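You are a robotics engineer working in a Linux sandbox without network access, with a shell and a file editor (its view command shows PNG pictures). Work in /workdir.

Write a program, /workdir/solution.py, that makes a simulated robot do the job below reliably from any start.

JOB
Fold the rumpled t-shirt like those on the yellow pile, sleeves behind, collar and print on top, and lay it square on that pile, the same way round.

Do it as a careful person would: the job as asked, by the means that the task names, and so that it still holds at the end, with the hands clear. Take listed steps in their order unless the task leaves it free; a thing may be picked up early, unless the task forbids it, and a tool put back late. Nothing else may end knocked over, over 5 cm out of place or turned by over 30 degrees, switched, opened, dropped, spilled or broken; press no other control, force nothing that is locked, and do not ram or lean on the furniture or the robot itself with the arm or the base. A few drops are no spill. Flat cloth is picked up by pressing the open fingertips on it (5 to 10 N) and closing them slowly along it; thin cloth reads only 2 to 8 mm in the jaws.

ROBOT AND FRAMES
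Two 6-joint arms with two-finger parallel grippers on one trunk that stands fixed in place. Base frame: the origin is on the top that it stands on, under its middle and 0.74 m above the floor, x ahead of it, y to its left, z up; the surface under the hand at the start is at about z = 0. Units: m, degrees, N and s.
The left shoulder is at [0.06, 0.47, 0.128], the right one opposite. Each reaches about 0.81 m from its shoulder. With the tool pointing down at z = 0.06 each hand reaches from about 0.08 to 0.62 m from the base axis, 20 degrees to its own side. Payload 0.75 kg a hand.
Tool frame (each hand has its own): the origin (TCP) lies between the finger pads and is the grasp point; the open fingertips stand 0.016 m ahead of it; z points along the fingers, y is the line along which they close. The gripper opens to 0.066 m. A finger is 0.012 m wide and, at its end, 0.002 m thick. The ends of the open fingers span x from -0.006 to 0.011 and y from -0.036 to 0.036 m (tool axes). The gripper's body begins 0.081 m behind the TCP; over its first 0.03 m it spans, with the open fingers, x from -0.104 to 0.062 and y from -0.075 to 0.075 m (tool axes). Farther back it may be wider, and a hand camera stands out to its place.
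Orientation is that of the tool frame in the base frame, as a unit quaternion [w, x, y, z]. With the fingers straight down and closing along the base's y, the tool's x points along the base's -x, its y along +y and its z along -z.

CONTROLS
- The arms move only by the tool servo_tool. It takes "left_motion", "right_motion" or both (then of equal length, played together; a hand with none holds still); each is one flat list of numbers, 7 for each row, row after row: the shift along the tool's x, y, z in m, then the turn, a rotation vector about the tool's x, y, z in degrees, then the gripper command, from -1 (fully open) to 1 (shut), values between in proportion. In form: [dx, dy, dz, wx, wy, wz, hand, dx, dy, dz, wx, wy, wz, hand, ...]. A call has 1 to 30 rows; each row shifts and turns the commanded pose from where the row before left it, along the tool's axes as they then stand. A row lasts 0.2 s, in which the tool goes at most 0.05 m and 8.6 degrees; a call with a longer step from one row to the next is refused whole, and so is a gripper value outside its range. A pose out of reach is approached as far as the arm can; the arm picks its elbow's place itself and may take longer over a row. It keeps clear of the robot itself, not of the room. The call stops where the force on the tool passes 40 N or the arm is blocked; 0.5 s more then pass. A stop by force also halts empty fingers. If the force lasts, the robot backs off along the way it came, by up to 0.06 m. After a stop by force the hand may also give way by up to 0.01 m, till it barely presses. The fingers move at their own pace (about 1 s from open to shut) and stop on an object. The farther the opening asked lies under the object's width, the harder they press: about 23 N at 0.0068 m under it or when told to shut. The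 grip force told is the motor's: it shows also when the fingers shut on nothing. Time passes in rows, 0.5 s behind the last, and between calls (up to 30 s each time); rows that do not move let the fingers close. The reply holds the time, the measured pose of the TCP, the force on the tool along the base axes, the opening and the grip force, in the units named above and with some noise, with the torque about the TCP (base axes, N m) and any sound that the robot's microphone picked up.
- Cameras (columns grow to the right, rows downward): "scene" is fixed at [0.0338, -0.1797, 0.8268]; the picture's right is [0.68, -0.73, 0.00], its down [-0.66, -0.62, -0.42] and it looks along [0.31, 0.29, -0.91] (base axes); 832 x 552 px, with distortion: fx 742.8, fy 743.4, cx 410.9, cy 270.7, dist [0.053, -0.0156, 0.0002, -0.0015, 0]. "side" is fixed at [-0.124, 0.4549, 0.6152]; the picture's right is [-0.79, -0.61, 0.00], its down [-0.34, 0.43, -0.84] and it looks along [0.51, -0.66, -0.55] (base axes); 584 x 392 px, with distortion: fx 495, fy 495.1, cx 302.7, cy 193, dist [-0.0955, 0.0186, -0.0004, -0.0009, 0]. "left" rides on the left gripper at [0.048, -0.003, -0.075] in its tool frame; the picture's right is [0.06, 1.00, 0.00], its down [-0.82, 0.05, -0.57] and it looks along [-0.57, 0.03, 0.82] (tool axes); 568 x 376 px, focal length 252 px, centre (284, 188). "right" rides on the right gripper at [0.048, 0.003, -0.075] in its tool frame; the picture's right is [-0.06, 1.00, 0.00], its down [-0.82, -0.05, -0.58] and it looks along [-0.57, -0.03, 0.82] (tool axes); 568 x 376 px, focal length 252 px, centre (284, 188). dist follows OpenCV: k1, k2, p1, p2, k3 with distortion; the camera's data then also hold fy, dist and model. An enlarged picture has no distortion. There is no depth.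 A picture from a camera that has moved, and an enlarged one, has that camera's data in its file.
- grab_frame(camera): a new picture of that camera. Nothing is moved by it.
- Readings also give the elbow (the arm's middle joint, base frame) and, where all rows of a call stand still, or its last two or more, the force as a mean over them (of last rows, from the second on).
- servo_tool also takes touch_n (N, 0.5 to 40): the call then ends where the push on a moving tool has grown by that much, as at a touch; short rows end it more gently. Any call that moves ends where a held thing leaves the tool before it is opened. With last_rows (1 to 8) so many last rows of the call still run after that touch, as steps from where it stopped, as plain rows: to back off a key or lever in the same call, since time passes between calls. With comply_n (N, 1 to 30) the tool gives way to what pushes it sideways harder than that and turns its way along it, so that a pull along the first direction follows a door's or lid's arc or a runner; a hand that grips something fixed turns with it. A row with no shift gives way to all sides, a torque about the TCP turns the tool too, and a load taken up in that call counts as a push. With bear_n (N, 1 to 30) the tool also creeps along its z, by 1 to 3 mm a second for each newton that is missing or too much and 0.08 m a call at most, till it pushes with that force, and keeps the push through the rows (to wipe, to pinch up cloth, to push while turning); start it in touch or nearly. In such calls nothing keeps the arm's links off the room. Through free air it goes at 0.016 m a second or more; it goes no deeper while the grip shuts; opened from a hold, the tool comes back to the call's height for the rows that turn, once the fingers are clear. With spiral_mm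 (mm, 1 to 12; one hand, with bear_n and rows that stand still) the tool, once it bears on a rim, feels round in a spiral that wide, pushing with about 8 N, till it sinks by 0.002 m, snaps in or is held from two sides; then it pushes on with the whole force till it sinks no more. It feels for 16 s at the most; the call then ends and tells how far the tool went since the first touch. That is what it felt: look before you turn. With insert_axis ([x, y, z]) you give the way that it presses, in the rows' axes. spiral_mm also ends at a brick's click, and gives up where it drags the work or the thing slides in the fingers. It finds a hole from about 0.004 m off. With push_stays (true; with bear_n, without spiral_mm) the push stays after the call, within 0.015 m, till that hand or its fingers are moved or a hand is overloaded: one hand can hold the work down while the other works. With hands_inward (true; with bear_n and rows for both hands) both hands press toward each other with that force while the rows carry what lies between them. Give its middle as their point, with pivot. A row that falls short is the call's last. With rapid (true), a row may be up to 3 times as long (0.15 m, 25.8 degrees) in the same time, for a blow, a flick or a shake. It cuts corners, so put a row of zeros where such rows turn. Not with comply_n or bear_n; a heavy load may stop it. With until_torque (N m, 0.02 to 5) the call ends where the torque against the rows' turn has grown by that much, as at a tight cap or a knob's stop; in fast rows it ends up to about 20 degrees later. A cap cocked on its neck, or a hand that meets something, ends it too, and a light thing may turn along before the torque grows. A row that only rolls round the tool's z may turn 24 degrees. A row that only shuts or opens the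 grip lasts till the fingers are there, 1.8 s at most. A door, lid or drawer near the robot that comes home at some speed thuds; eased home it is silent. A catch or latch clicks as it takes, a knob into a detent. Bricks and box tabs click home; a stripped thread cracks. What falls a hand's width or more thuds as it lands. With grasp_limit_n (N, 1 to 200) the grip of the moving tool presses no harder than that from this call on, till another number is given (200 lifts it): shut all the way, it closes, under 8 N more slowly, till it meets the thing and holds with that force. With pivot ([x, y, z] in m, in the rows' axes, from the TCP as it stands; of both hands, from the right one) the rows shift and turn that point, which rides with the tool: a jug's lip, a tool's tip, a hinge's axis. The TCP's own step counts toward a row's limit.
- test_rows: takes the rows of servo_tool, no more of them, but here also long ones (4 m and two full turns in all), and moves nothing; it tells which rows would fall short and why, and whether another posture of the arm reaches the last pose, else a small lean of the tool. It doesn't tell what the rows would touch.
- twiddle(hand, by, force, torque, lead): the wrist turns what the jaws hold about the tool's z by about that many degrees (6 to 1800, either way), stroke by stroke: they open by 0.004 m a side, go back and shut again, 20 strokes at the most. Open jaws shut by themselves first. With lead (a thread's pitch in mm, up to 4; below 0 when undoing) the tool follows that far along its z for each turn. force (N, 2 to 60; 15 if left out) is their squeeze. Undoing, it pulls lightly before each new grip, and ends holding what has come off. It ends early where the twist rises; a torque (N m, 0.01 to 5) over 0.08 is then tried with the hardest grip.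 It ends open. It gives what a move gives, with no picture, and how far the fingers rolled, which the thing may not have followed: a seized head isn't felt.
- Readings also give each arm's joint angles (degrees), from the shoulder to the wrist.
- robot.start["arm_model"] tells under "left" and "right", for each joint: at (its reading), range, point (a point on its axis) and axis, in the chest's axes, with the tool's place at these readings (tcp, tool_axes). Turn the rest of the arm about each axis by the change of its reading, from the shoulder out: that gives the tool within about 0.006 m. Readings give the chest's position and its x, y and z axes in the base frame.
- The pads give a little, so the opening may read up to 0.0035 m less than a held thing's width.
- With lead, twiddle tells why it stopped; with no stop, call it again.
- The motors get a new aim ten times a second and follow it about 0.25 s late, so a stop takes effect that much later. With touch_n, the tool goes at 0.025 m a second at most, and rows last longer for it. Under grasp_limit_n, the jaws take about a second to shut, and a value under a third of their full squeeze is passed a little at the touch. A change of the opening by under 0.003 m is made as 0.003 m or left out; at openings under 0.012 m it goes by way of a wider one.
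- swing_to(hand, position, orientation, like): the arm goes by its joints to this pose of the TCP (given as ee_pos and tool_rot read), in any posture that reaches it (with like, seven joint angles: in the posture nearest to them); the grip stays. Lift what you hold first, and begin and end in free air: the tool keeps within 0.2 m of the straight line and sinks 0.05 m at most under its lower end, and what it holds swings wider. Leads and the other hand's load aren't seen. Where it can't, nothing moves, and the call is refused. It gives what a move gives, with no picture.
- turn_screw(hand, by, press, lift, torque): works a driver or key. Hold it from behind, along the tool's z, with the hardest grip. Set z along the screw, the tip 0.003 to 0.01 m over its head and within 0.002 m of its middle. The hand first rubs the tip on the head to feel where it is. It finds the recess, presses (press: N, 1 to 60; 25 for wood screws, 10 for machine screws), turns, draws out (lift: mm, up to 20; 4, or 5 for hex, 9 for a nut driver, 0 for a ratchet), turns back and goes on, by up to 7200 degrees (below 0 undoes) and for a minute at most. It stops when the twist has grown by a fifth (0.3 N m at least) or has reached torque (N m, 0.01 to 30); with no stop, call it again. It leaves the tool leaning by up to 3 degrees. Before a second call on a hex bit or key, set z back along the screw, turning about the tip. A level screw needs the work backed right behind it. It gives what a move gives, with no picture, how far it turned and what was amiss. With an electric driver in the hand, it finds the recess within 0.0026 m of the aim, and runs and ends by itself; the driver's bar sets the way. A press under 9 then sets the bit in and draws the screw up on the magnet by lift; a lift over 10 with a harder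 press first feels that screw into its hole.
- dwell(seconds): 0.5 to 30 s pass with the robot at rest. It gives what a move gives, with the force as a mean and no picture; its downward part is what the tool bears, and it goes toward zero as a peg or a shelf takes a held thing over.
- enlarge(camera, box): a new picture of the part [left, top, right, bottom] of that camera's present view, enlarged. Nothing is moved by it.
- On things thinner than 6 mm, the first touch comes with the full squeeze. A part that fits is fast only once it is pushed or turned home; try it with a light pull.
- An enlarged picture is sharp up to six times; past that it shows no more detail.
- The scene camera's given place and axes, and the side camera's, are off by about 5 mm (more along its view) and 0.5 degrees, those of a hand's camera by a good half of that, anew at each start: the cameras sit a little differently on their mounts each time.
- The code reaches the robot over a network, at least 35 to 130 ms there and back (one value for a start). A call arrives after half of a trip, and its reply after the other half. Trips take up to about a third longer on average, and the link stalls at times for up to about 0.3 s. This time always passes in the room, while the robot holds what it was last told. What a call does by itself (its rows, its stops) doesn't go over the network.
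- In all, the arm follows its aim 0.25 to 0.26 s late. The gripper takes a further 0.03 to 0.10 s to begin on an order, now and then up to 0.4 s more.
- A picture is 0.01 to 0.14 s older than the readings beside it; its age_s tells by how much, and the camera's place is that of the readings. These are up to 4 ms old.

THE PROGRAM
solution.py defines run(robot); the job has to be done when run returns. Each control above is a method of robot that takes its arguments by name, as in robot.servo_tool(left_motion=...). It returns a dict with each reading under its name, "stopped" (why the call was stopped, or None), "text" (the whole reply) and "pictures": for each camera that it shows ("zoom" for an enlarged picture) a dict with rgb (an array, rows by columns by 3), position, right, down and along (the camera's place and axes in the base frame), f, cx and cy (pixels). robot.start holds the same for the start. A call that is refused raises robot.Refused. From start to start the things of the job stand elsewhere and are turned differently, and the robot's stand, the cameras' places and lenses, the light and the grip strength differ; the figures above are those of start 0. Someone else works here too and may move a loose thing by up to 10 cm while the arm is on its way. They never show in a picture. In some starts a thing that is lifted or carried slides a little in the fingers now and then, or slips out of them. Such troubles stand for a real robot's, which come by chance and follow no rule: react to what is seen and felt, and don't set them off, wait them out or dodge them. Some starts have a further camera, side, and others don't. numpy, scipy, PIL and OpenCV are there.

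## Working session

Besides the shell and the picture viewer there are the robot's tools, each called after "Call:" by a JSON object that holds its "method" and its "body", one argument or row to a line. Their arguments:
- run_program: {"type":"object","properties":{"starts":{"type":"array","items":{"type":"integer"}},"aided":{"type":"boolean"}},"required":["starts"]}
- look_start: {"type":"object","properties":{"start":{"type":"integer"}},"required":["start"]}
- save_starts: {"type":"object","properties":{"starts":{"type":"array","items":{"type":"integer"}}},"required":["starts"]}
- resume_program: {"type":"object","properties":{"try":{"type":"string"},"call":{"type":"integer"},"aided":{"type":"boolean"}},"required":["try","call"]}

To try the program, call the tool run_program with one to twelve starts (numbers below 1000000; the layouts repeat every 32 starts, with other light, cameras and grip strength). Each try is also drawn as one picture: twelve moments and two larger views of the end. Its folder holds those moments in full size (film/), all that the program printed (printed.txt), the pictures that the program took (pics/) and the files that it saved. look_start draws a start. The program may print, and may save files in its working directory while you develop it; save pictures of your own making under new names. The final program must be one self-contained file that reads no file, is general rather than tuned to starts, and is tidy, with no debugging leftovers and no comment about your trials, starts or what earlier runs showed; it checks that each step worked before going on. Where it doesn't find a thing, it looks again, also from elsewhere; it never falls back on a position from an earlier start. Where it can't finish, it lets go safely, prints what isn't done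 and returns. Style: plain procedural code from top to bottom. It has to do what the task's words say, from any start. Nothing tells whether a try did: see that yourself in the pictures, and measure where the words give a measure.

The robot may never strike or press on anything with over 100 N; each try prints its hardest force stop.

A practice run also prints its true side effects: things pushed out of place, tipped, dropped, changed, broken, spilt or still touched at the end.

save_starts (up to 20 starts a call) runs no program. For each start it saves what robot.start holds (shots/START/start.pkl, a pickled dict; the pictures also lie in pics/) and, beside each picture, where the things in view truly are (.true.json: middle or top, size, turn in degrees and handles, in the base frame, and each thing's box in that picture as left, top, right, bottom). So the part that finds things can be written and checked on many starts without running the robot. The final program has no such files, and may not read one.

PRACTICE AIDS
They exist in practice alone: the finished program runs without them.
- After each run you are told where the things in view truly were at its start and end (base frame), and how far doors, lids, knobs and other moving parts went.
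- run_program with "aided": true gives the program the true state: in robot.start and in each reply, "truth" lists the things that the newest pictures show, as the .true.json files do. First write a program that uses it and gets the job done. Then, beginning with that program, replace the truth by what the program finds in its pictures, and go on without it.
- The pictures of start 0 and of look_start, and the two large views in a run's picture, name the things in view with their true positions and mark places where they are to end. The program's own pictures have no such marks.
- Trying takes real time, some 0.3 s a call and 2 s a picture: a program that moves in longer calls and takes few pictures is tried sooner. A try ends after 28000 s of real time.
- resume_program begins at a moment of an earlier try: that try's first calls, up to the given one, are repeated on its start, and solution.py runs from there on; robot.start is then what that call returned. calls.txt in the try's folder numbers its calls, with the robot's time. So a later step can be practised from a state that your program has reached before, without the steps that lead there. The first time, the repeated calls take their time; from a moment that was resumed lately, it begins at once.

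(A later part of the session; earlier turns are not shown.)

View /workdir/v/a.png

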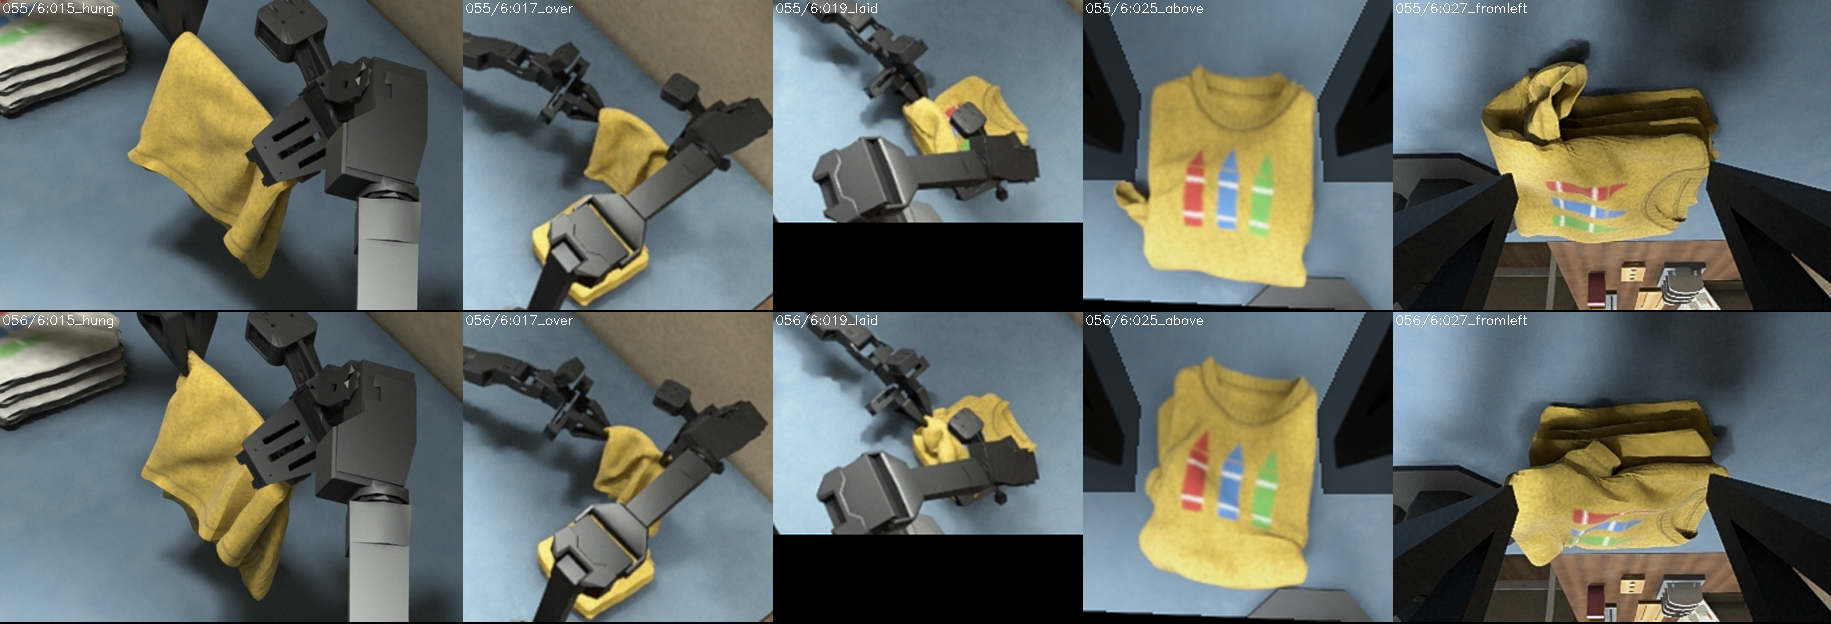

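```bash
cd /workdir && wc -l src/* && cat src/a_base.py
```

```text
  485 src/a_base.py
   39 src/b_pile.py
  174 src/c_spread.py
  102 src/d_fold.py
  114 src/dev_hooks.py
  100 src/e_lay.py
   48 src/exp1.txt
    6 src/exp10.txt
   56 src/exp2.txt
   68 src/exp3.txt
    8 src/exp4.txt
   15 src/exp5.txt
   31 src/exp6.txt
   58 src/exp7.txt
   12 src/exp8.txt
   13 src/exp9.txt
   35 src/z_run.py
 1364 total
"""Fold the rumpled t-shirt and lay it on the yellow pile.

The shirt is stretched by its cuffs and laid face down with the collar toward the robot.
Its sides are folded in and its hem is folded up to the collar. Both hands then lift it by
the corners of that fold and draw it onto the pile, which turns the print to the top.
"""
import re

import cv2
import numpy as np
from scipy import ndimage, stats
from scipy.spatial.transform import Rotation

HANDS = ("left", "right")
SIDE = {"left": 1, "right": -1}
SHOULDER = {"left": np.array([0.06, 0.47, 0.128]), "right": np.array([0.06, -0.47, 0.128])}
UP = np.array([0.0, 0.0, 1.0])
ARM_LINK = 0.307
WRIST_TO_TCP = 0.2
WRIST_BEND = 118
WRIST_REACH = (0.575, 0.6)  # from the shoulder: at ease, at a stretch
WRIST_NEAREST = 0.17
ELBOW_LOWEST = 0.072  # above the shoulder
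FULL_OPENING = 0.066
TOUCH_Z = 0.02  # height of the TCP when the fingertips stand on flat cloth
CELL = 0.002  # cell size of the maps of the table
TABLE = (0.04, 0.65, -0.52, 0.40)  # x and y limits of those maps

# Measures of the shirt, flat.
CUFF_SPAN = 0.43  # between the grips when it is stretched by its cuffs
BODY_WIDTH = 0.29
LENGTH = 0.378  # from the hem to the tips of the collar
SHOULDER_POINT = (0.35, 0.085)  # on the shoulder seam: from the hem, from the middle line


class Setback(Exception):
    """A step did not work."""


# ---------------------------------------------------------------- geometry

def unit(degrees):
    return np.array([np.cos(np.radians(degrees)), np.sin(np.radians(degrees)), 0.0])


def bearing(vector):
    return np.degrees(np.arctan2(vector[1], vector[0]))


def wrap(degrees):
    return (degrees + 180) % 360 - 180


def at_height(point, z):
    return np.array([point[0], point[1], z])


def tilt(rotation, lean, toward):
    """The orientation with its fingertips swung by lean degrees toward a bearing."""
    return Rotation.from_rotvec(np.radians(lean) * unit(toward - 90)) * rotation


def tool(yaw=0.0, lean=0.0, toward=0.0):
    """Fingers down, closing across the bearing yaw, then leaned."""
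    down = Rotation.from_matrix(np.diag([-1.0, 1.0, -1.0]))
    return tilt(Rotation.from_euler("z", yaw, degrees=True) * down, lean, toward)


def arm(hand, point, rotation):
    """From the shoulder to the elbow and to the wrist, for a pose of the tool."""
    wrist = point - WRIST_TO_TCP * rotation.apply(UP) - SHOULDER[hand]
    distance = np.linalg.norm(wrist)
    slope = np.arcsin(wrist[2] / distance) + np.arccos(min(distance / (2 * ARM_LINK), 1))
    return ARM_LINK * (np.cos(slope) * unit(bearing(wrist)) + np.sin(slope) * UP), wrist


def in_reach(hand, point, rotation):
    """The arm is stretched to its last centimetres only once leaning the tool gains little more."""
    axis = rotation.apply(UP)
    stretch = np.interp(np.degrees(np.arccos(np.clip(-axis[2], -1, 1))), (50, 75), WRIST_REACH)
    elbow, wrist = arm(hand, point, rotation)
    return (np.linalg.norm(wrist) <= stretch and elbow[2] > ELBOW_LOWEST
            and (wrist - elbow) @ axis > ARM_LINK * np.cos(np.radians(WRIST_BEND)))


def cramped(hand, point, rotation):
    """The wrist would come too near the shoulder, or the left elbow swing out toward the wall."""
    elbow, wrist = arm(hand, point, rotation)
    return np.hypot(*wrist[:2]) < WRIST_NEAREST or (hand == "left" and elbow[1] > 0.035)


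def lean_to_reach(hand, point, rotation):
    """The orientation leaned away from the shoulder, or toward it, as far as the arm needs."""
    outward = bearing(point - SHOULDER[hand])
    way = -1 if cramped(hand, point, rotation) else 1
    for lean in np.arange(0, 110, 0.5):
        leaned = tilt(rotation, way * lean, outward)
        if in_reach(hand, point, leaned) and not cramped(hand, point, leaned):
            return leaned
    raise Setback(f"a place is out of the {hand} hand's reach")


def level_tool(hand, point, yaw, least_lean=0):
    """An orientation that reaches a point of the table with both fingertips level."""
    point = at_height(point, 0.05)
    outward = bearing(point - SHOULDER[hand])
    yaw = outward + np.clip(wrap(yaw - outward), -168, 168)
    toward = yaw if abs(wrap(outward - yaw)) < 90 else yaw + 180
    for swing in range(0, 90, 5):
        turn = np.clip(wrap(outward - toward), -swing, swing)
        for lean in range(least_lean, 41 if toward != yaw else 51):
            rotation = tool(yaw + turn, lean, toward + turn)
            if in_reach(hand, point, rotation):
                return rotation
    raise Setback(f"the cloth lies out of the {hand} hand's reach")


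# ---------------------------------------------------------------- moving the arms

def position(bot, hand):
    return np.array(bot["reading"][hand + "_ee_pos"])


def orientation(bot, hand):
    w, x, y, z = bot["reading"][hand + "_tool_rot"]
    return Rotation.from_quat([x, y, z, w])


def holds(bot, hand, thickness=0.0002):
    return bot["reading"][hand + "_finger_gap"] > thickness


def goal(point=None, rotation=None, opening=None):
    """An aim for one hand; what is left out stays as it is. An opening of 0 shuts it."""
    return point, rotation, opening


def send(bot, rows):
    """Sends up to 30 rows, each a dict of aims by hand."""
    motions = {hand + "_motion": [] for hand in rows[0]}
    for row in rows:
        for hand, (point, rotation, opening) in row.items():
            old_point, old_rotation, _ = bot["aim"][hand]
            motions[hand + "_motion"] += [*old_rotation.inv().apply(point - old_point).tolist(),
                                          *(old_rotation.inv() * rotation).as_rotvec(degrees=True).tolist(),
                                          1 - 2 * opening / FULL_OPENING]
        bot["aim"].update(row)
    bot["reading"] = bot["robot"].servo_tool(**motions)
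    dev_call(bot, bot["reading"])  #D
    return bot["reading"]


def play(bot, rows):
    """Plays the rows; goes on past one that an arm misses only narrowly."""
    while rows:
        reply = send(bot, rows[:30])
        missed = re.findall(r"(left|right) hand out of reach.*?row (\d+)", reply["text"])
        done = min([int(number) for _, number in missed] + [30, len(rows)])
        row, rows = rows[done - 1], rows[done:]
        bot["aim"].update(row)
        astray = max(np.linalg.norm(position(bot, hand) - row[hand][0]) for hand in row) > 0.035
        if reply["stopped"] or astray or missed:  #D
            dev_log("STOP", reply["text"].replace("\n", " | "), bot["aim"])  #D
        for hand in row if reply["stopped"] or astray else dict(missed):
            bot["aim"][hand] = (position(bot, hand), orientation(bot, hand), row[hand][2])
        if reply["stopped"] or astray:
            raise Setback(f"a move ended early ({reply['stopped'] or 'out of reach'})")
        if missed and rows:
            rows = divide(bot["aim"], rows[0], 0.049) + rows[1:]


def between(start, end, share):
    turn = (start[1].inv() * end[1]).as_rotvec()
    return start[0] + share * (end[0] - start[0]), start[1] * Rotation.from_rotvec(share * turn), end[2]


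def divide(starts, ends, stride):
    """Equal steps, the same number for each hand, that keep to a row's limits."""
    count = 1
    for hand, end in ends.items():
        turn = np.degrees((starts[hand][1].inv() * end[1]).magnitude())
        way = np.linalg.norm(end[0] - starts[hand][0])
        count = max(count, int(np.ceil(max(way / stride, turn / 8.4) - 1e-6)))
    return [{hand: between(starts[hand], end, step / count) for hand, end in ends.items()}
            for step in range(1, count + 1)]


def move(bot, *stations, stride=0.04):
    """Goes through the stations, each a dict of goals by hand, by stride metres a row."""
    hands = [hand for hand in HANDS if any(hand in station for station in stations)]
    asked = {hand: bot["aim"][hand] for hand in hands}
    reached = dict(asked)
    rows = []
    for station in stations:
        ends = {hand: tuple(old if new is None else new for old, new in zip(asked[hand], station.get(hand, goal())))
                for hand in hands}
        for step in divide(asked, ends, stride):
            step = {hand: (point, lean_to_reach(hand, point, rotation), opening)
                    for hand, (point, rotation, opening) in step.items()}
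            rows += divide(reached, step, 0.049)
            dev_elbow(step)  #D
            reached = step
        asked = ends
    play(bot, rows)


def park(bot):
    """Takes both hands up and aside, out of the scene camera's view of the shirt."""
    move(bot, {hand: goal(np.array([0.33, 0.42 * SIDE[hand], 0.26]), tool(), FULL_OPENING) for hand in HANDS},
         stride=0.048)


def release(bot, hands, opening=0.03):
    """Opens the fingers a little and draws them out of the cloth."""
    back = {hand: bot["aim"][hand][0] - 0.03 * bot["aim"][hand][1].apply(UP) for hand in hands}
    move(bot, {hand: goal(opening=opening) for hand in hands}, {hand: goal(back[hand]) for hand in hands},
         stride=0.015)
    move(bot, {hand: goal(back[hand] + 0.05 * UP) for hand in hands})


def carry(bot, *stations, stride=0.04):
    """Moves with cloth in the fingers and checks that it is still there."""
    move(bot, *stations, stride=stride)
    for hand in stations[-1]:
        if not holds(bot, hand):
            raise Setback(f"the cloth slipped out of the {hand} hand")


def arch(bot, ends, end_z):
    """Folds the cloth over to each hand's end, a point of the map and an orientation.

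    On the way down the hands sink as much as they advance, which leaves no slack and drags nothing.
    """
    stations = []
    for share in (0.02, 0.08, 0.18, 0.3, 0.42, 0.55, 0.7, 0.85, 1.0):
        station = {}
        for hand, (point, rotation) in ends.items():
            start, end = bot["aim"][hand], (point + bot["offset"][hand], rotation, 0)
            place, turned = between(start, end, share)[0], between(start, end, min(2 * share, 1))[1]
            way = np.linalg.norm((end[0] - start[0])[:2])
            rise = 0.47 * way * np.sqrt(1 - (1 - min(2 * share, 1)) ** 2)
            station[hand] = goal(at_height(place, min(TOUCH_Z + rise, end_z + (1 - share) * way)), turned)
        stations.append(station)
    carry(bot, *stations, stride=0.03)
    dev_rep(bot, "folded")  #D


def fold_over(bot, ends, end_z=0.028):
    arch(bot, ends, end_z)
    release(bot, ends, 0.022)


# ---------------------------------------------------------------- seeing

def picture(bot, camera):
    reply = bot["robot"].grab_frame(camera=camera)
    dev_call(bot, reply)  #D
    return reply["pictures"][camera]


def project(camera, points):
    """Pixels of points of the base frame; points behind the camera land outside the picture."""
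    rays = points - np.array(camera["position"])
    depth = np.maximum(rays @ np.array(camera["along"]), 1e-4)
    x, y = rays @ np.array(camera["right"]) / depth, rays @ np.array(camera["down"]) / depth
    if camera.get("dist") is not None:
        k1, k2, p1, p2, k3 = camera["dist"]
        r2 = np.minimum(x * x + y * y, 1.0)
        radial = 1 + k1 * r2 + k2 * r2 ** 2 + k3 * r2 ** 3
        x, y = (x * radial + 2 * p1 * x * y + p2 * (r2 + 2 * x * x),
                y * radial + p1 * (r2 + 2 * y * y) + 2 * p2 * x * y)
    pixels = np.stack([camera["cx"] + camera["f"] * x, camera["cy"] + camera.get("fy", camera["f"]) * y], -1)
    return np.clip(pixels, -1e4, 1e4).astype(np.float32)


def grid(x0, x1, y0, y1, z):
    """The points of a level map, rows along x and columns along y."""
    x, y = np.meshgrid(np.arange(x0, x1, CELL), np.arange(y0, y1, CELL), indexing="ij")
    return np.stack([x, y, np.full_like(x, z)], -1)


def top_view(camera, points):
    """The picture's colours at the points of a map, and which of them are in view."""
    pixels = project(camera, points)
    height, width = camera["rgb"].shape[:2]
    inside = (pixels >= 1).all(-1) & (pixels[..., 0] < width - 2) & (pixels[..., 1] < height - 2)
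    smooth = cv2.GaussianBlur(np.ascontiguousarray(camera["rgb"]), (0, 0), 0.8)
    return cv2.remap(smooth, pixels[..., 0], pixels[..., 1], cv2.INTER_LINEAR).astype(float), inside


def hand_view(bot, hand, points):
    """A top view by a hand's camera; what lies behind the fingers counts as out of view."""
    camera = picture(bot, hand)
    colours, inside = top_view(camera, points)
    to_tool = orientation(bot, hand).inv()
    eye = to_tool.apply(np.array(camera["position"]) - position(bot, hand))
    rays = to_tool.apply((points - np.array(camera["position"])).reshape(-1, 3)).reshape(points.shape)
    to_tips = (0.016 - eye[2]) / np.maximum(rays[..., 2], 1e-4)
    past_fingers = np.minimum(to_tips, (eye[0] + 0.012) / np.maximum(-rays[..., 0], 1e-4))
    before = eye[0] + to_tips * rays[..., 0] > 0.016
    through = np.abs(eye[1] + past_fingers * rays[..., 1]) < bot["reading"][hand + "_finger_gap"] / 2 - 0.005
    return colours, inside & (before | through)


def is_yellow(colours):
    red, green, blue = np.moveaxis(colours, -1, 0)
    least = np.interp(green, (235, 252), (0.25, 0.1))  # overexposed yellow turns pale
    return (green - blue > least * green) & (red > 0.92 * green) & (green > 0.68 * red) & (green > 25)


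def is_print(colours):
    """The red and the green of the print; its blue is too like the table."""
    red, green, blue = np.moveaxis(colours, -1, 0)
    return ((red > 1.55 * green) & (red > 70)) | ((green > 1.1 * red) & (green > 1.2 * blue) & (green > 50))


def disc(radius):
    size = 2 * int(round(radius / CELL)) + 1
    return cv2.getStructuringElement(cv2.MORPH_ELLIPSE, (size, size))


def cloth_in(colours):
    """Yellow cloth with its print."""
    yellow = cv2.morphologyEx(is_yellow(colours).astype(np.uint8), cv2.MORPH_OPEN, disc(CELL))
    ink = is_print(colours) & (cv2.dilate(yellow, disc(0.012)) > 0)
    cloth = yellow | ink.astype(np.uint8)
    near_ink = cv2.dilate(ink.astype(np.uint8), disc(0.035))
    bridged = cv2.morphologyEx(cloth, cv2.MORPH_CLOSE, disc(0.016)) & near_ink
    return ndimage.binary_fill_holes(cloth | bridged)


def patches(mask):
    """The connected parts of a mask, the largest first."""
    labels, count = ndimage.label(mask)
    sizes = np.bincount(labels.ravel())[1:]
    return [labels == index + 1 for index in np.argsort(-sizes)[:count] if sizes[index] * CELL ** 2 > 0.004]


def look(bot, level=0.005):
    """Parks the hands and maps the shirt with the scene camera."""
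    park(bot)
    points = grid(*TABLE, level)
    for name in ("scene", "scene", "side"):
        if name not in bot["cameras"]:
            continue
        camera = picture(bot, name)
        colours, inside = top_view(camera, points)
        found = patches(cloth_in(colours) & inside & ~behind_pile(bot["pile"], camera, points + bot["offset"]["right"]))
        if found:
            view = {"points": points, "colours": colours, "mask": found[0], "cloth": points[found[0]] * [1, 1, 0],
                    "camera": camera}
            dev_view(bot, view)  #D
            return view
    raise Setback("the shirt is not to be seen")


def behind_pile(pile, camera, points):
    """Which points of a map the pile covers or hides from a camera."""
    eye = np.array(camera["position"])
    hidden = np.zeros(points.shape[:2], bool)
    for z in np.linspace(0, pile["top"], 4):
        offsets = eye + (points - eye) * (eye[2] - z) / (eye[2] - points[..., 2:]) - pile["middle"]
        hidden |= ((np.abs(offsets @ unit(pile["heading"])) < pile["length"] / 2 + 0.025)
                   & (np.abs(offsets @ unit(pile["heading"] + 90)) < pile["width"] / 2 + 0.025))
    return hidden


def find_offset(bot, hand, view, point, expected, spread=0.04):
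    """Where a hand's camera sees the cloth round a point of a map, as an offset from the map.

    Returns None where the two do not agree near the expected offset.
    """
    half, search = int(2 * spread / CELL), int(0.036 / CELL)
    middle = np.round((point[:2] - view["points"][0, 0, :2]) / CELL).astype(int)
    corner = view["points"][0, 0] + CELL * np.append(middle - half, 0) + expected
    size = (2 * half + 0.5) * CELL
    points = grid(corner[0], corner[0] + size, corner[1], corner[1] + size, corner[2])
    colours, inside = hand_view(bot, hand, points)
    weights = inside * np.exp(-((points - point - expected)[..., :2] ** 2).sum(-1) / (2 * spread ** 2))
    seen = np.where(cloth_in(colours), weights, -weights) / max(weights.sum(), 1e-6)
    mapped = np.pad(view["mask"], 2 * (half + search))
    row, column = middle + half + search
    mapped = mapped[row:row + 2 * (half + search) + 1, column:column + 2 * (half + search) + 1]
    score = cv2.matchTemplate(np.where(mapped, 1, -1).astype(np.float32), seen.astype(np.float32), cv2.TM_CCORR)
    shifts = CELL * (search - np.moveaxis(np.indices(score.shape), 0, -1))
    best = np.unravel_index(np.argmax(score - 2.0 * np.linalg.norm(shifts, axis=-1)), score.shape)
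    dev_match(bot, hand, colours, inside, mapped, best, score[best], shifts[best], point, expected)  #D
    if score[best] < 0.7 or np.abs(shifts[best]).max() > 0.032:
        return None
    return expected + np.append(shifts[best], 0.0)


def outline_of(view):
    contours, _ = cv2.findContours(view["mask"].astype(np.uint8), cv2.RETR_EXTERNAL, cv2.CHAIN_APPROX_NONE)
    cells = max(contours, key=len)[:, 0]
    return view["points"][cells[:, 1], cells[:, 0]] * [1, 1, 0]


def tip(points, direction, depth=0.004):
    """The middle of the points that lie farthest toward a bearing."""
    along = points @ unit(direction)
    return points[along > along.max() - depth].mean(0)


# ---------------------------------------------------------------- pinching cloth

def hover(bot, view, grips, clearance=0.045, spread=0.04):
    """Brings the open hands over their grips, given as (point of the map, orientation), and looks again.

    Returns each hand's offset from the map there, or None if the cloth is no longer where the map has it.
    """
    above = {hand: at_height(point + bot["offset"][hand], TOUCH_Z) - clearance * rotation.apply(UP)
             for hand, (point, rotation) in grips.items()}
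    move(bot, {hand: goal(above[hand] + 0.07 * UP, grips[hand][1], FULL_OPENING) for hand in grips},
         {hand: goal(above[hand]) for hand in grips}, stride=0.048)
    offsets = {hand: find_offset(bot, hand, view, grips[hand][0], bot["offset"][hand], spread) for hand in grips}
    if any(offset is None for offset in offsets.values()):
        move(bot, {hand: goal(above[hand] + 0.07 * UP) for hand in grips})
        return None
    return offsets


def ease(bot, station, stride=0.04):
    """A move in touch with the table, where a stop by force only means that the hands are there."""
    try:
        move(bot, station, stride=stride)
        return True
    except Setback:
        if "force" not in (bot["reading"]["stopped"] or ""):
            raise
        return False


def descend(bot, points, z, opening):
    """Lowers the hands onto points, allowing for how far they trail their aims."""
    move(bot, {hand: goal(opening=opening) for hand in points})
    station = {}
    for hand, point in points.items():
        trailing = np.clip(position(bot, hand) - bot["aim"][hand][0], -0.01, 0.01)
        overshoot = 0.002 * unit(bearing(point - SHOULDER[hand]))
        across, along = bot["aim"][hand][1].as_matrix()[2, 1:]
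        margin = 0.04 * (1 + along) + opening / 2 * abs(across)  # a leaned hand touches sooner
        station[hand] = goal(at_height(point - 0.7 * trailing - overshoot, z + margin))
    ease(bot, station, 0.02)


def press(bot, hands, force=10.0):
    """Lowers the hands in small steps till the fingertips bear on the table; a bent arm is stiffer."""
    for _ in range(8):
        station = {}
        for hand in hands:
            missing = force - bot["reading"][hand + "_wrist_force"][2]
            softness = np.clip((np.linalg.norm(position(bot, hand) - SHOULDER[hand]) / 0.6) ** 2, 0.4, 1)
            if missing > 1.5 and position(bot, hand)[2] - bot["aim"][hand][0][2] < 0.022:
                station[hand] = goal(bot["aim"][hand][0] - softness * min(0.003 + missing / 1000, 0.01) * UP)
        if not station:
            return
        ease(bot, station)


def shut(bot, hands):
    """Shuts the fingers; if they bear too hard on the table as they close, eases the hands and goes on."""
    if not ease(bot, {hand: goal(opening=0.0) for hand in hands}):
        move(bot, {hand: goal(position(bot, hand) - 0.003 * UP) for hand in hands})
        move(bot, {hand: goal(opening=0.0) for hand in hands})


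def pinch(bot, view, grips, opening, clearance=0.045):
    """Pinches the cloth at the grips and tells whether all hands have it; if not, they are free again."""
    offsets = hover(bot, view, grips, clearance)
    if offsets is None:
        return False
    for hand, offset in offsets.items():
        bot["looks"][hand] += 1
        bot["offset"][hand] += (offset - bot["offset"][hand]) / min(bot["looks"][hand], 2)
    descend(bot, {hand: grips[hand][0] + offsets[hand] for hand in grips}, 0.017, opening)
    press(bot, grips)
    shut(bot, grips)
    dev_pinch(bot, {hand: grips[hand][0] + offsets[hand] for hand in grips})  #D
    if all(holds(bot, hand, 0.001) for hand in grips):
        return True
    release(bot, grips, opening)
    return False
```

```bash
cd /workdir && cat src/b_pile.py src/c_spread.py
```

```text
# ---------------------------------------------------------------- the pile

def rectangle(points):
    """Middle, heading (the one nearest to x), length and width of the least box round points."""
    (x, y), _, angle = cv2.minAreaRect((1000 * points[:, :2]).astype(np.float32))
    heading = (angle + 45) % 90 - 45
    return {"middle": np.array([x, y, 0]) / 1000, "heading": heading,
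            "length": np.ptp(points @ unit(heading)), "width": np.ptp(points @ unit(heading + 90))}


def view_from_above(bot, middle, level):
    """Maps the yellow, printed thing under a place with the right hand's camera."""
    move(bot, {"right": goal(at_height(middle - [0.035, 0, 0], 0.33), tool(0, 20, 180), FULL_OPENING)}, stride=0.048)
    points = grid(middle[0] - 0.22, middle[0] + 0.22, middle[1] - 0.22, middle[1] + 0.22, level)
    colours, inside = hand_view(bot, "right", points)
    dev_image(bot, "above", colours * (0.4 + 0.6 * inside[..., None]))  #D
    for mask in patches(cloth_in(colours) & inside):
        if (is_print(colours) & mask).sum() * CELL ** 2 > 0.0005:
            cut = (ndimage.binary_dilation(mask) & ~inside).sum() * CELL
            return {"points": points, "colours": colours, "mask": mask, "cloth": points[mask] * [1, 1, 0], "cut": cut}
    return None


def find_pile(bot, guesses):
    """Looks down from the guessed places till the whole yellow pile is in view."""
    for middle in guesses:
        for _ in range(3):
            view = view_from_above(bot, middle, PILE_TOP)
            if view is None:
                break
            pile = {**rectangle(view["cloth"]), "top": PILE_TOP, "view": view}
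            dev_log("pile", pile["middle"], pile["heading"], pile["length"], pile["width"], view["cut"])  #D
            if np.linalg.norm(pile["middle"] - middle) < 0.02 or view["cut"] < 0.02:
                return pile
            middle = pile["middle"]
    raise Setback("the yellow pile is not to be seen")


PILE_TOP = 0.06
# ---------------------------------------------------------------- spreading the shirt

def cuff_grip(hand, outline, index, inward):
    """Where to take the cuff at a corner of the outline: by its edge if that lies flat, else by its tip."""
    corner = outline[index]
    for way in (1, -1):
        run = outline[(index + way * np.arange(60)) % len(outline)]
        run = run[:np.argmax(np.linalg.norm(run - corner, axis=1) > 0.062) + 1]
        along = bearing(run[-1] - run[len(run) // 5])
        across = (run - run[-1]) @ unit(along + 90)
        if len(run) > 20 and np.abs(across[len(run) // 5:]).max() < 0.003 and abs(wrap(along - inward)) > 45:
            normal = along + 90 * np.sign(wrap(inward - along))
            point = run[len(run) // 3] - 0.008 * unit(normal)
            return point, level_tool(hand, point, normal + 90 * SIDE[hand])
    point = corner + 0.012 * unit(inward)
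    return point, level_tool(hand, point, inward + 90 * SIDE[hand])


def heap_grips(view):
    """Grips at the two ends of the shirt's longest extent, which are likely to be its cuffs."""
    outline = outline_of(view)
    spans = outline[:, None] - outline[None]
    length = np.linalg.norm(spans, axis=-1)
    left, right = np.unravel_index(np.argmax(length * (spans @ unit(105) > 0)), length.shape)
    across = bearing(outline[left] - outline[right])
    return {"left": cuff_grip("left", outline, left, across + 180), "right": cuff_grip("right", outline, right, across)}


def stretched(middle, direction, span, z, yaws=(0, 0)):
    """A station with the left hand toward a bearing from the middle and the right one opposite."""
    return {hand: goal(np.array([*middle, z]) + SIDE[hand] * span / 2 * unit(direction), tool(yaw))
            for hand, yaw in zip(HANDS, yaws)}


def lifted(bot, z):
    return {hand: goal(at_height(bot["aim"][hand][0], z)) for hand in HANDS}


def lay_sideways(bot):
    """Opens the heap by its cuffs and lays it down a quarter turn on, so that the hands can swap cuffs."""
    for _ in range(5):
        view = look(bot, 0.012)
        if pinch(bot, view, heap_grips(view), 0.05, clearance=0.06):
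            break
    else:
        raise Setback("the cuffs could not be pinched")
    turning = [stretched((0.33, 0.05), 110, 0.3, 0.26, (15, 25)),
               stretched((0.34, 0.04), 120, CUFF_SPAN, 0.31, (20, 30)),
               stretched((0.345, 0.09), 150, 0.41, 0.33, (35, 45)),
               stretched((0.345, 0.12), 165, 0.40, 0.30, (45, 50))]
    # Going back over the table at the end unrolls the collar end, which hangs ahead of the body.
    laying = [stretched((0.35, y), 180, 0.40, z, (45, 45)) for y, z in
              ((0.02, 0.20), (-0.10, 0.13), (-0.10, 0.08), (-0.06, 0.045), (0.0, 0.03), (0.02, 0.03))]
    carry(bot, lifted(bot, 0.1), *turning, *laying)
    release(bot, HANDS)


def work_place(pile):
    """Where the shirt is to be folded: its sleeve clear of the pile, its hem in reach of both hands."""
    cuff_line = np.array([0.23, max(0.02, pile["middle"][1] + 0.385), 0.0])
    heading = bearing(np.array([0.49, 0.03, 0.0]) - cuff_line) * 0.6
    return {"hem": cuff_line + 0.305 * unit(heading), "heading": heading}


def lay_face_down(bot, direction):
    """Takes the cuffs, the left hand the one toward a bearing, and draws the shirt out toward the robot."""
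    for attempt in range(5):
        view = look(bot, 0.01)
        grips = {}
        for hand in HANDS:
            outward = direction + 90 - 90 * SIDE[hand]
            point = tip(view["cloth"], outward, 0.01) - (0.008 + 0.003 * attempt) * unit(outward)
            grips[hand] = (point, level_tool(hand, point, direction / 2 - 45))
        if pinch(bot, view, grips, 0.04):
            break
    else:
        raise Setback("the cuffs could not be pinched")
    place = work_place(bot["pile"])
    turning = [stretched((0.35, 0.03), 25, 0.40, 0.26, (-35, -35)),
               stretched((0.40, 0.04), 62, CUFF_SPAN, 0.345, (-15, -15)),
               stretched((0.48, 0.04), 80, CUFF_SPAN, 0.345)]
    laying = [stretched(on_shirt(place, up, 0)[:2], place["heading"] + 87, CUFF_SPAN, z, [place["heading"]] * 2)
              for up, z in ((-0.045, 0.345), (-0.035, 0.30), (0.025, 0.25), (0.115, 0.17), (0.23, 0.07), (0.305, 0.03))]
    carry(bot, lifted(bot, 0.1), *(turning if direction < 45 else []), *laying)
    release(bot, HANDS)


def edge_line(along, across, stations):
    """Slope and intercept of the edge where across is greatest, robustly, over stations of along."""
    edge = [(station, across[near].max()) for station in stations
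            if (near := np.abs(along - station) < CELL).any()]
    if len(edge) < 5:
        raise Setback("the shirt has no straight edge where one should be")
    slope, intercept = stats.theilslopes([value for _, value in edge], [station for station, _ in edge],
                                         method="joint")[:2]
    return slope, intercept


def body_frame(view, heading=0.0):
    """The middle of the hem, the bearing from the collar to it and the width of the body there."""
    cloth = view["cloth"]
    hem = tip(cloth, heading, 0.1)
    for _ in range(4):
        out, side = (cloth - hem) @ unit(heading), (cloth - hem) @ unit(heading + 90)
        slope, end = edge_line(side, out, np.arange(-0.07, 0.071, 0.01))
        stations = end - np.arange(0.02, 0.125, 0.01)
        left, right = edge_line(out, side, stations), edge_line(out, -side, stations)
        left_edge, right_edge = np.polyval(left, end - 0.04), -np.polyval(right, end - 0.04)
        hem = hem + end * unit(heading) + (left_edge + right_edge) / 2 * unit(heading + 90)
        heading += np.degrees(np.arctan((left[0] - right[0]) / 4 - slope / 2))
    return {"hem": hem, "heading": heading, "width": left_edge - right_edge}


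def on_shirt(body, up, side):
    """The point so far from the hem toward the collar and so far to the left of the middle line."""
    return body["hem"] - up * unit(body["heading"]) + side * unit(body["heading"] + 90)


def shirt_coordinates(body, points):
    offsets = points - body["hem"]
    return -offsets @ unit(body["heading"]), offsets @ unit(body["heading"] + 90)


def hem_corner(view, body, sign, inset):
    """The grip on the side edge of the body just above the hem, on the left (1) or right (-1) of the middle line."""
    up, side = shirt_coordinates(body, view["cloth"])
    corner = np.argmax(sign * side - 1.5 * up)
    edge = (sign * side)[np.abs(up - up[corner] - 0.012) < 0.004].max()
    return on_shirt(body, up[corner] + 0.012, sign * (edge - inset))


def hem_grips(view, body, inset, bite):
    """Grips across the hem near its two ends, the cameras facing each other."""
    up, side = shirt_coordinates(body, view["cloth"])
    grips = {}
    for hand in HANDS:
        across = SIDE[hand] * ((SIDE[hand] * side[up < 0.03]).max() - inset)
        point = on_shirt(body, up[np.abs(side - across) < 0.006].min() + bite, across)
        grips[hand] = (point, level_tool(hand, point, body["heading"] + 85 * SIDE[hand], 18))
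    return grips


def turn_collar_out(bot):
    """The collar end falls back over the body as the shirt is laid; raises the hem like a page till it drops open."""
    for attempt in range(4):
        view = look(bot)
        body = body_frame(view)
        grips = hem_grips(view, body, 0.016, 0.004 + 0.003 * attempt)
        dev_log("body", body)  #D
        if pinch(bot, view, grips, 0.032):
            break
    else:
        raise Setback("the hem could not be pinched")
    up, side = shirt_coordinates(body, view["cloth"])
    crease = up[np.abs(side) < 0.1].max()
    dev_log("crease", crease)  #D

    def raised(frame, pivot, radius, degrees):
        """The hem so far round a line across the shirt; near the robot the fingers lean toward it."""
        station = {}
        for hand, (point, _) in grips.items():
            spot = on_shirt(frame, pivot - radius * np.cos(np.radians(degrees)), shirt_coordinates(body, point)[1])
            spot = at_height(spot + bot["offset"][hand], max(0.028, 0.01 + radius * np.sin(np.radians(degrees))))
            yaw = frame["heading"] + 85 * SIDE[hand]
            low, high = (spot, tool(yaw, 18, yaw + 180), 0), (spot, tool(60 * SIDE[hand], 30, 180), 0)
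            station[hand] = goal(*between(low, high, np.clip((degrees - 30) / 80, 0, 1))[:2])
        return station

    place = work_place(bot["pile"])
    carry(bot, *[raised(body, crease, crease - 0.012, degrees) for degrees in np.linspace(15, 113, 6)])
    carry(bot, *[raised(body, crease, crease - 0.012, degrees) for degrees in (90, 70)],
          *[raised(place, crease + lag, crease, degrees) for lag, degrees in ((0.035, 50), (0.015, 25), (0.005, 0))],
          stride=0.03)
    release(bot, HANDS, 0.022)
```

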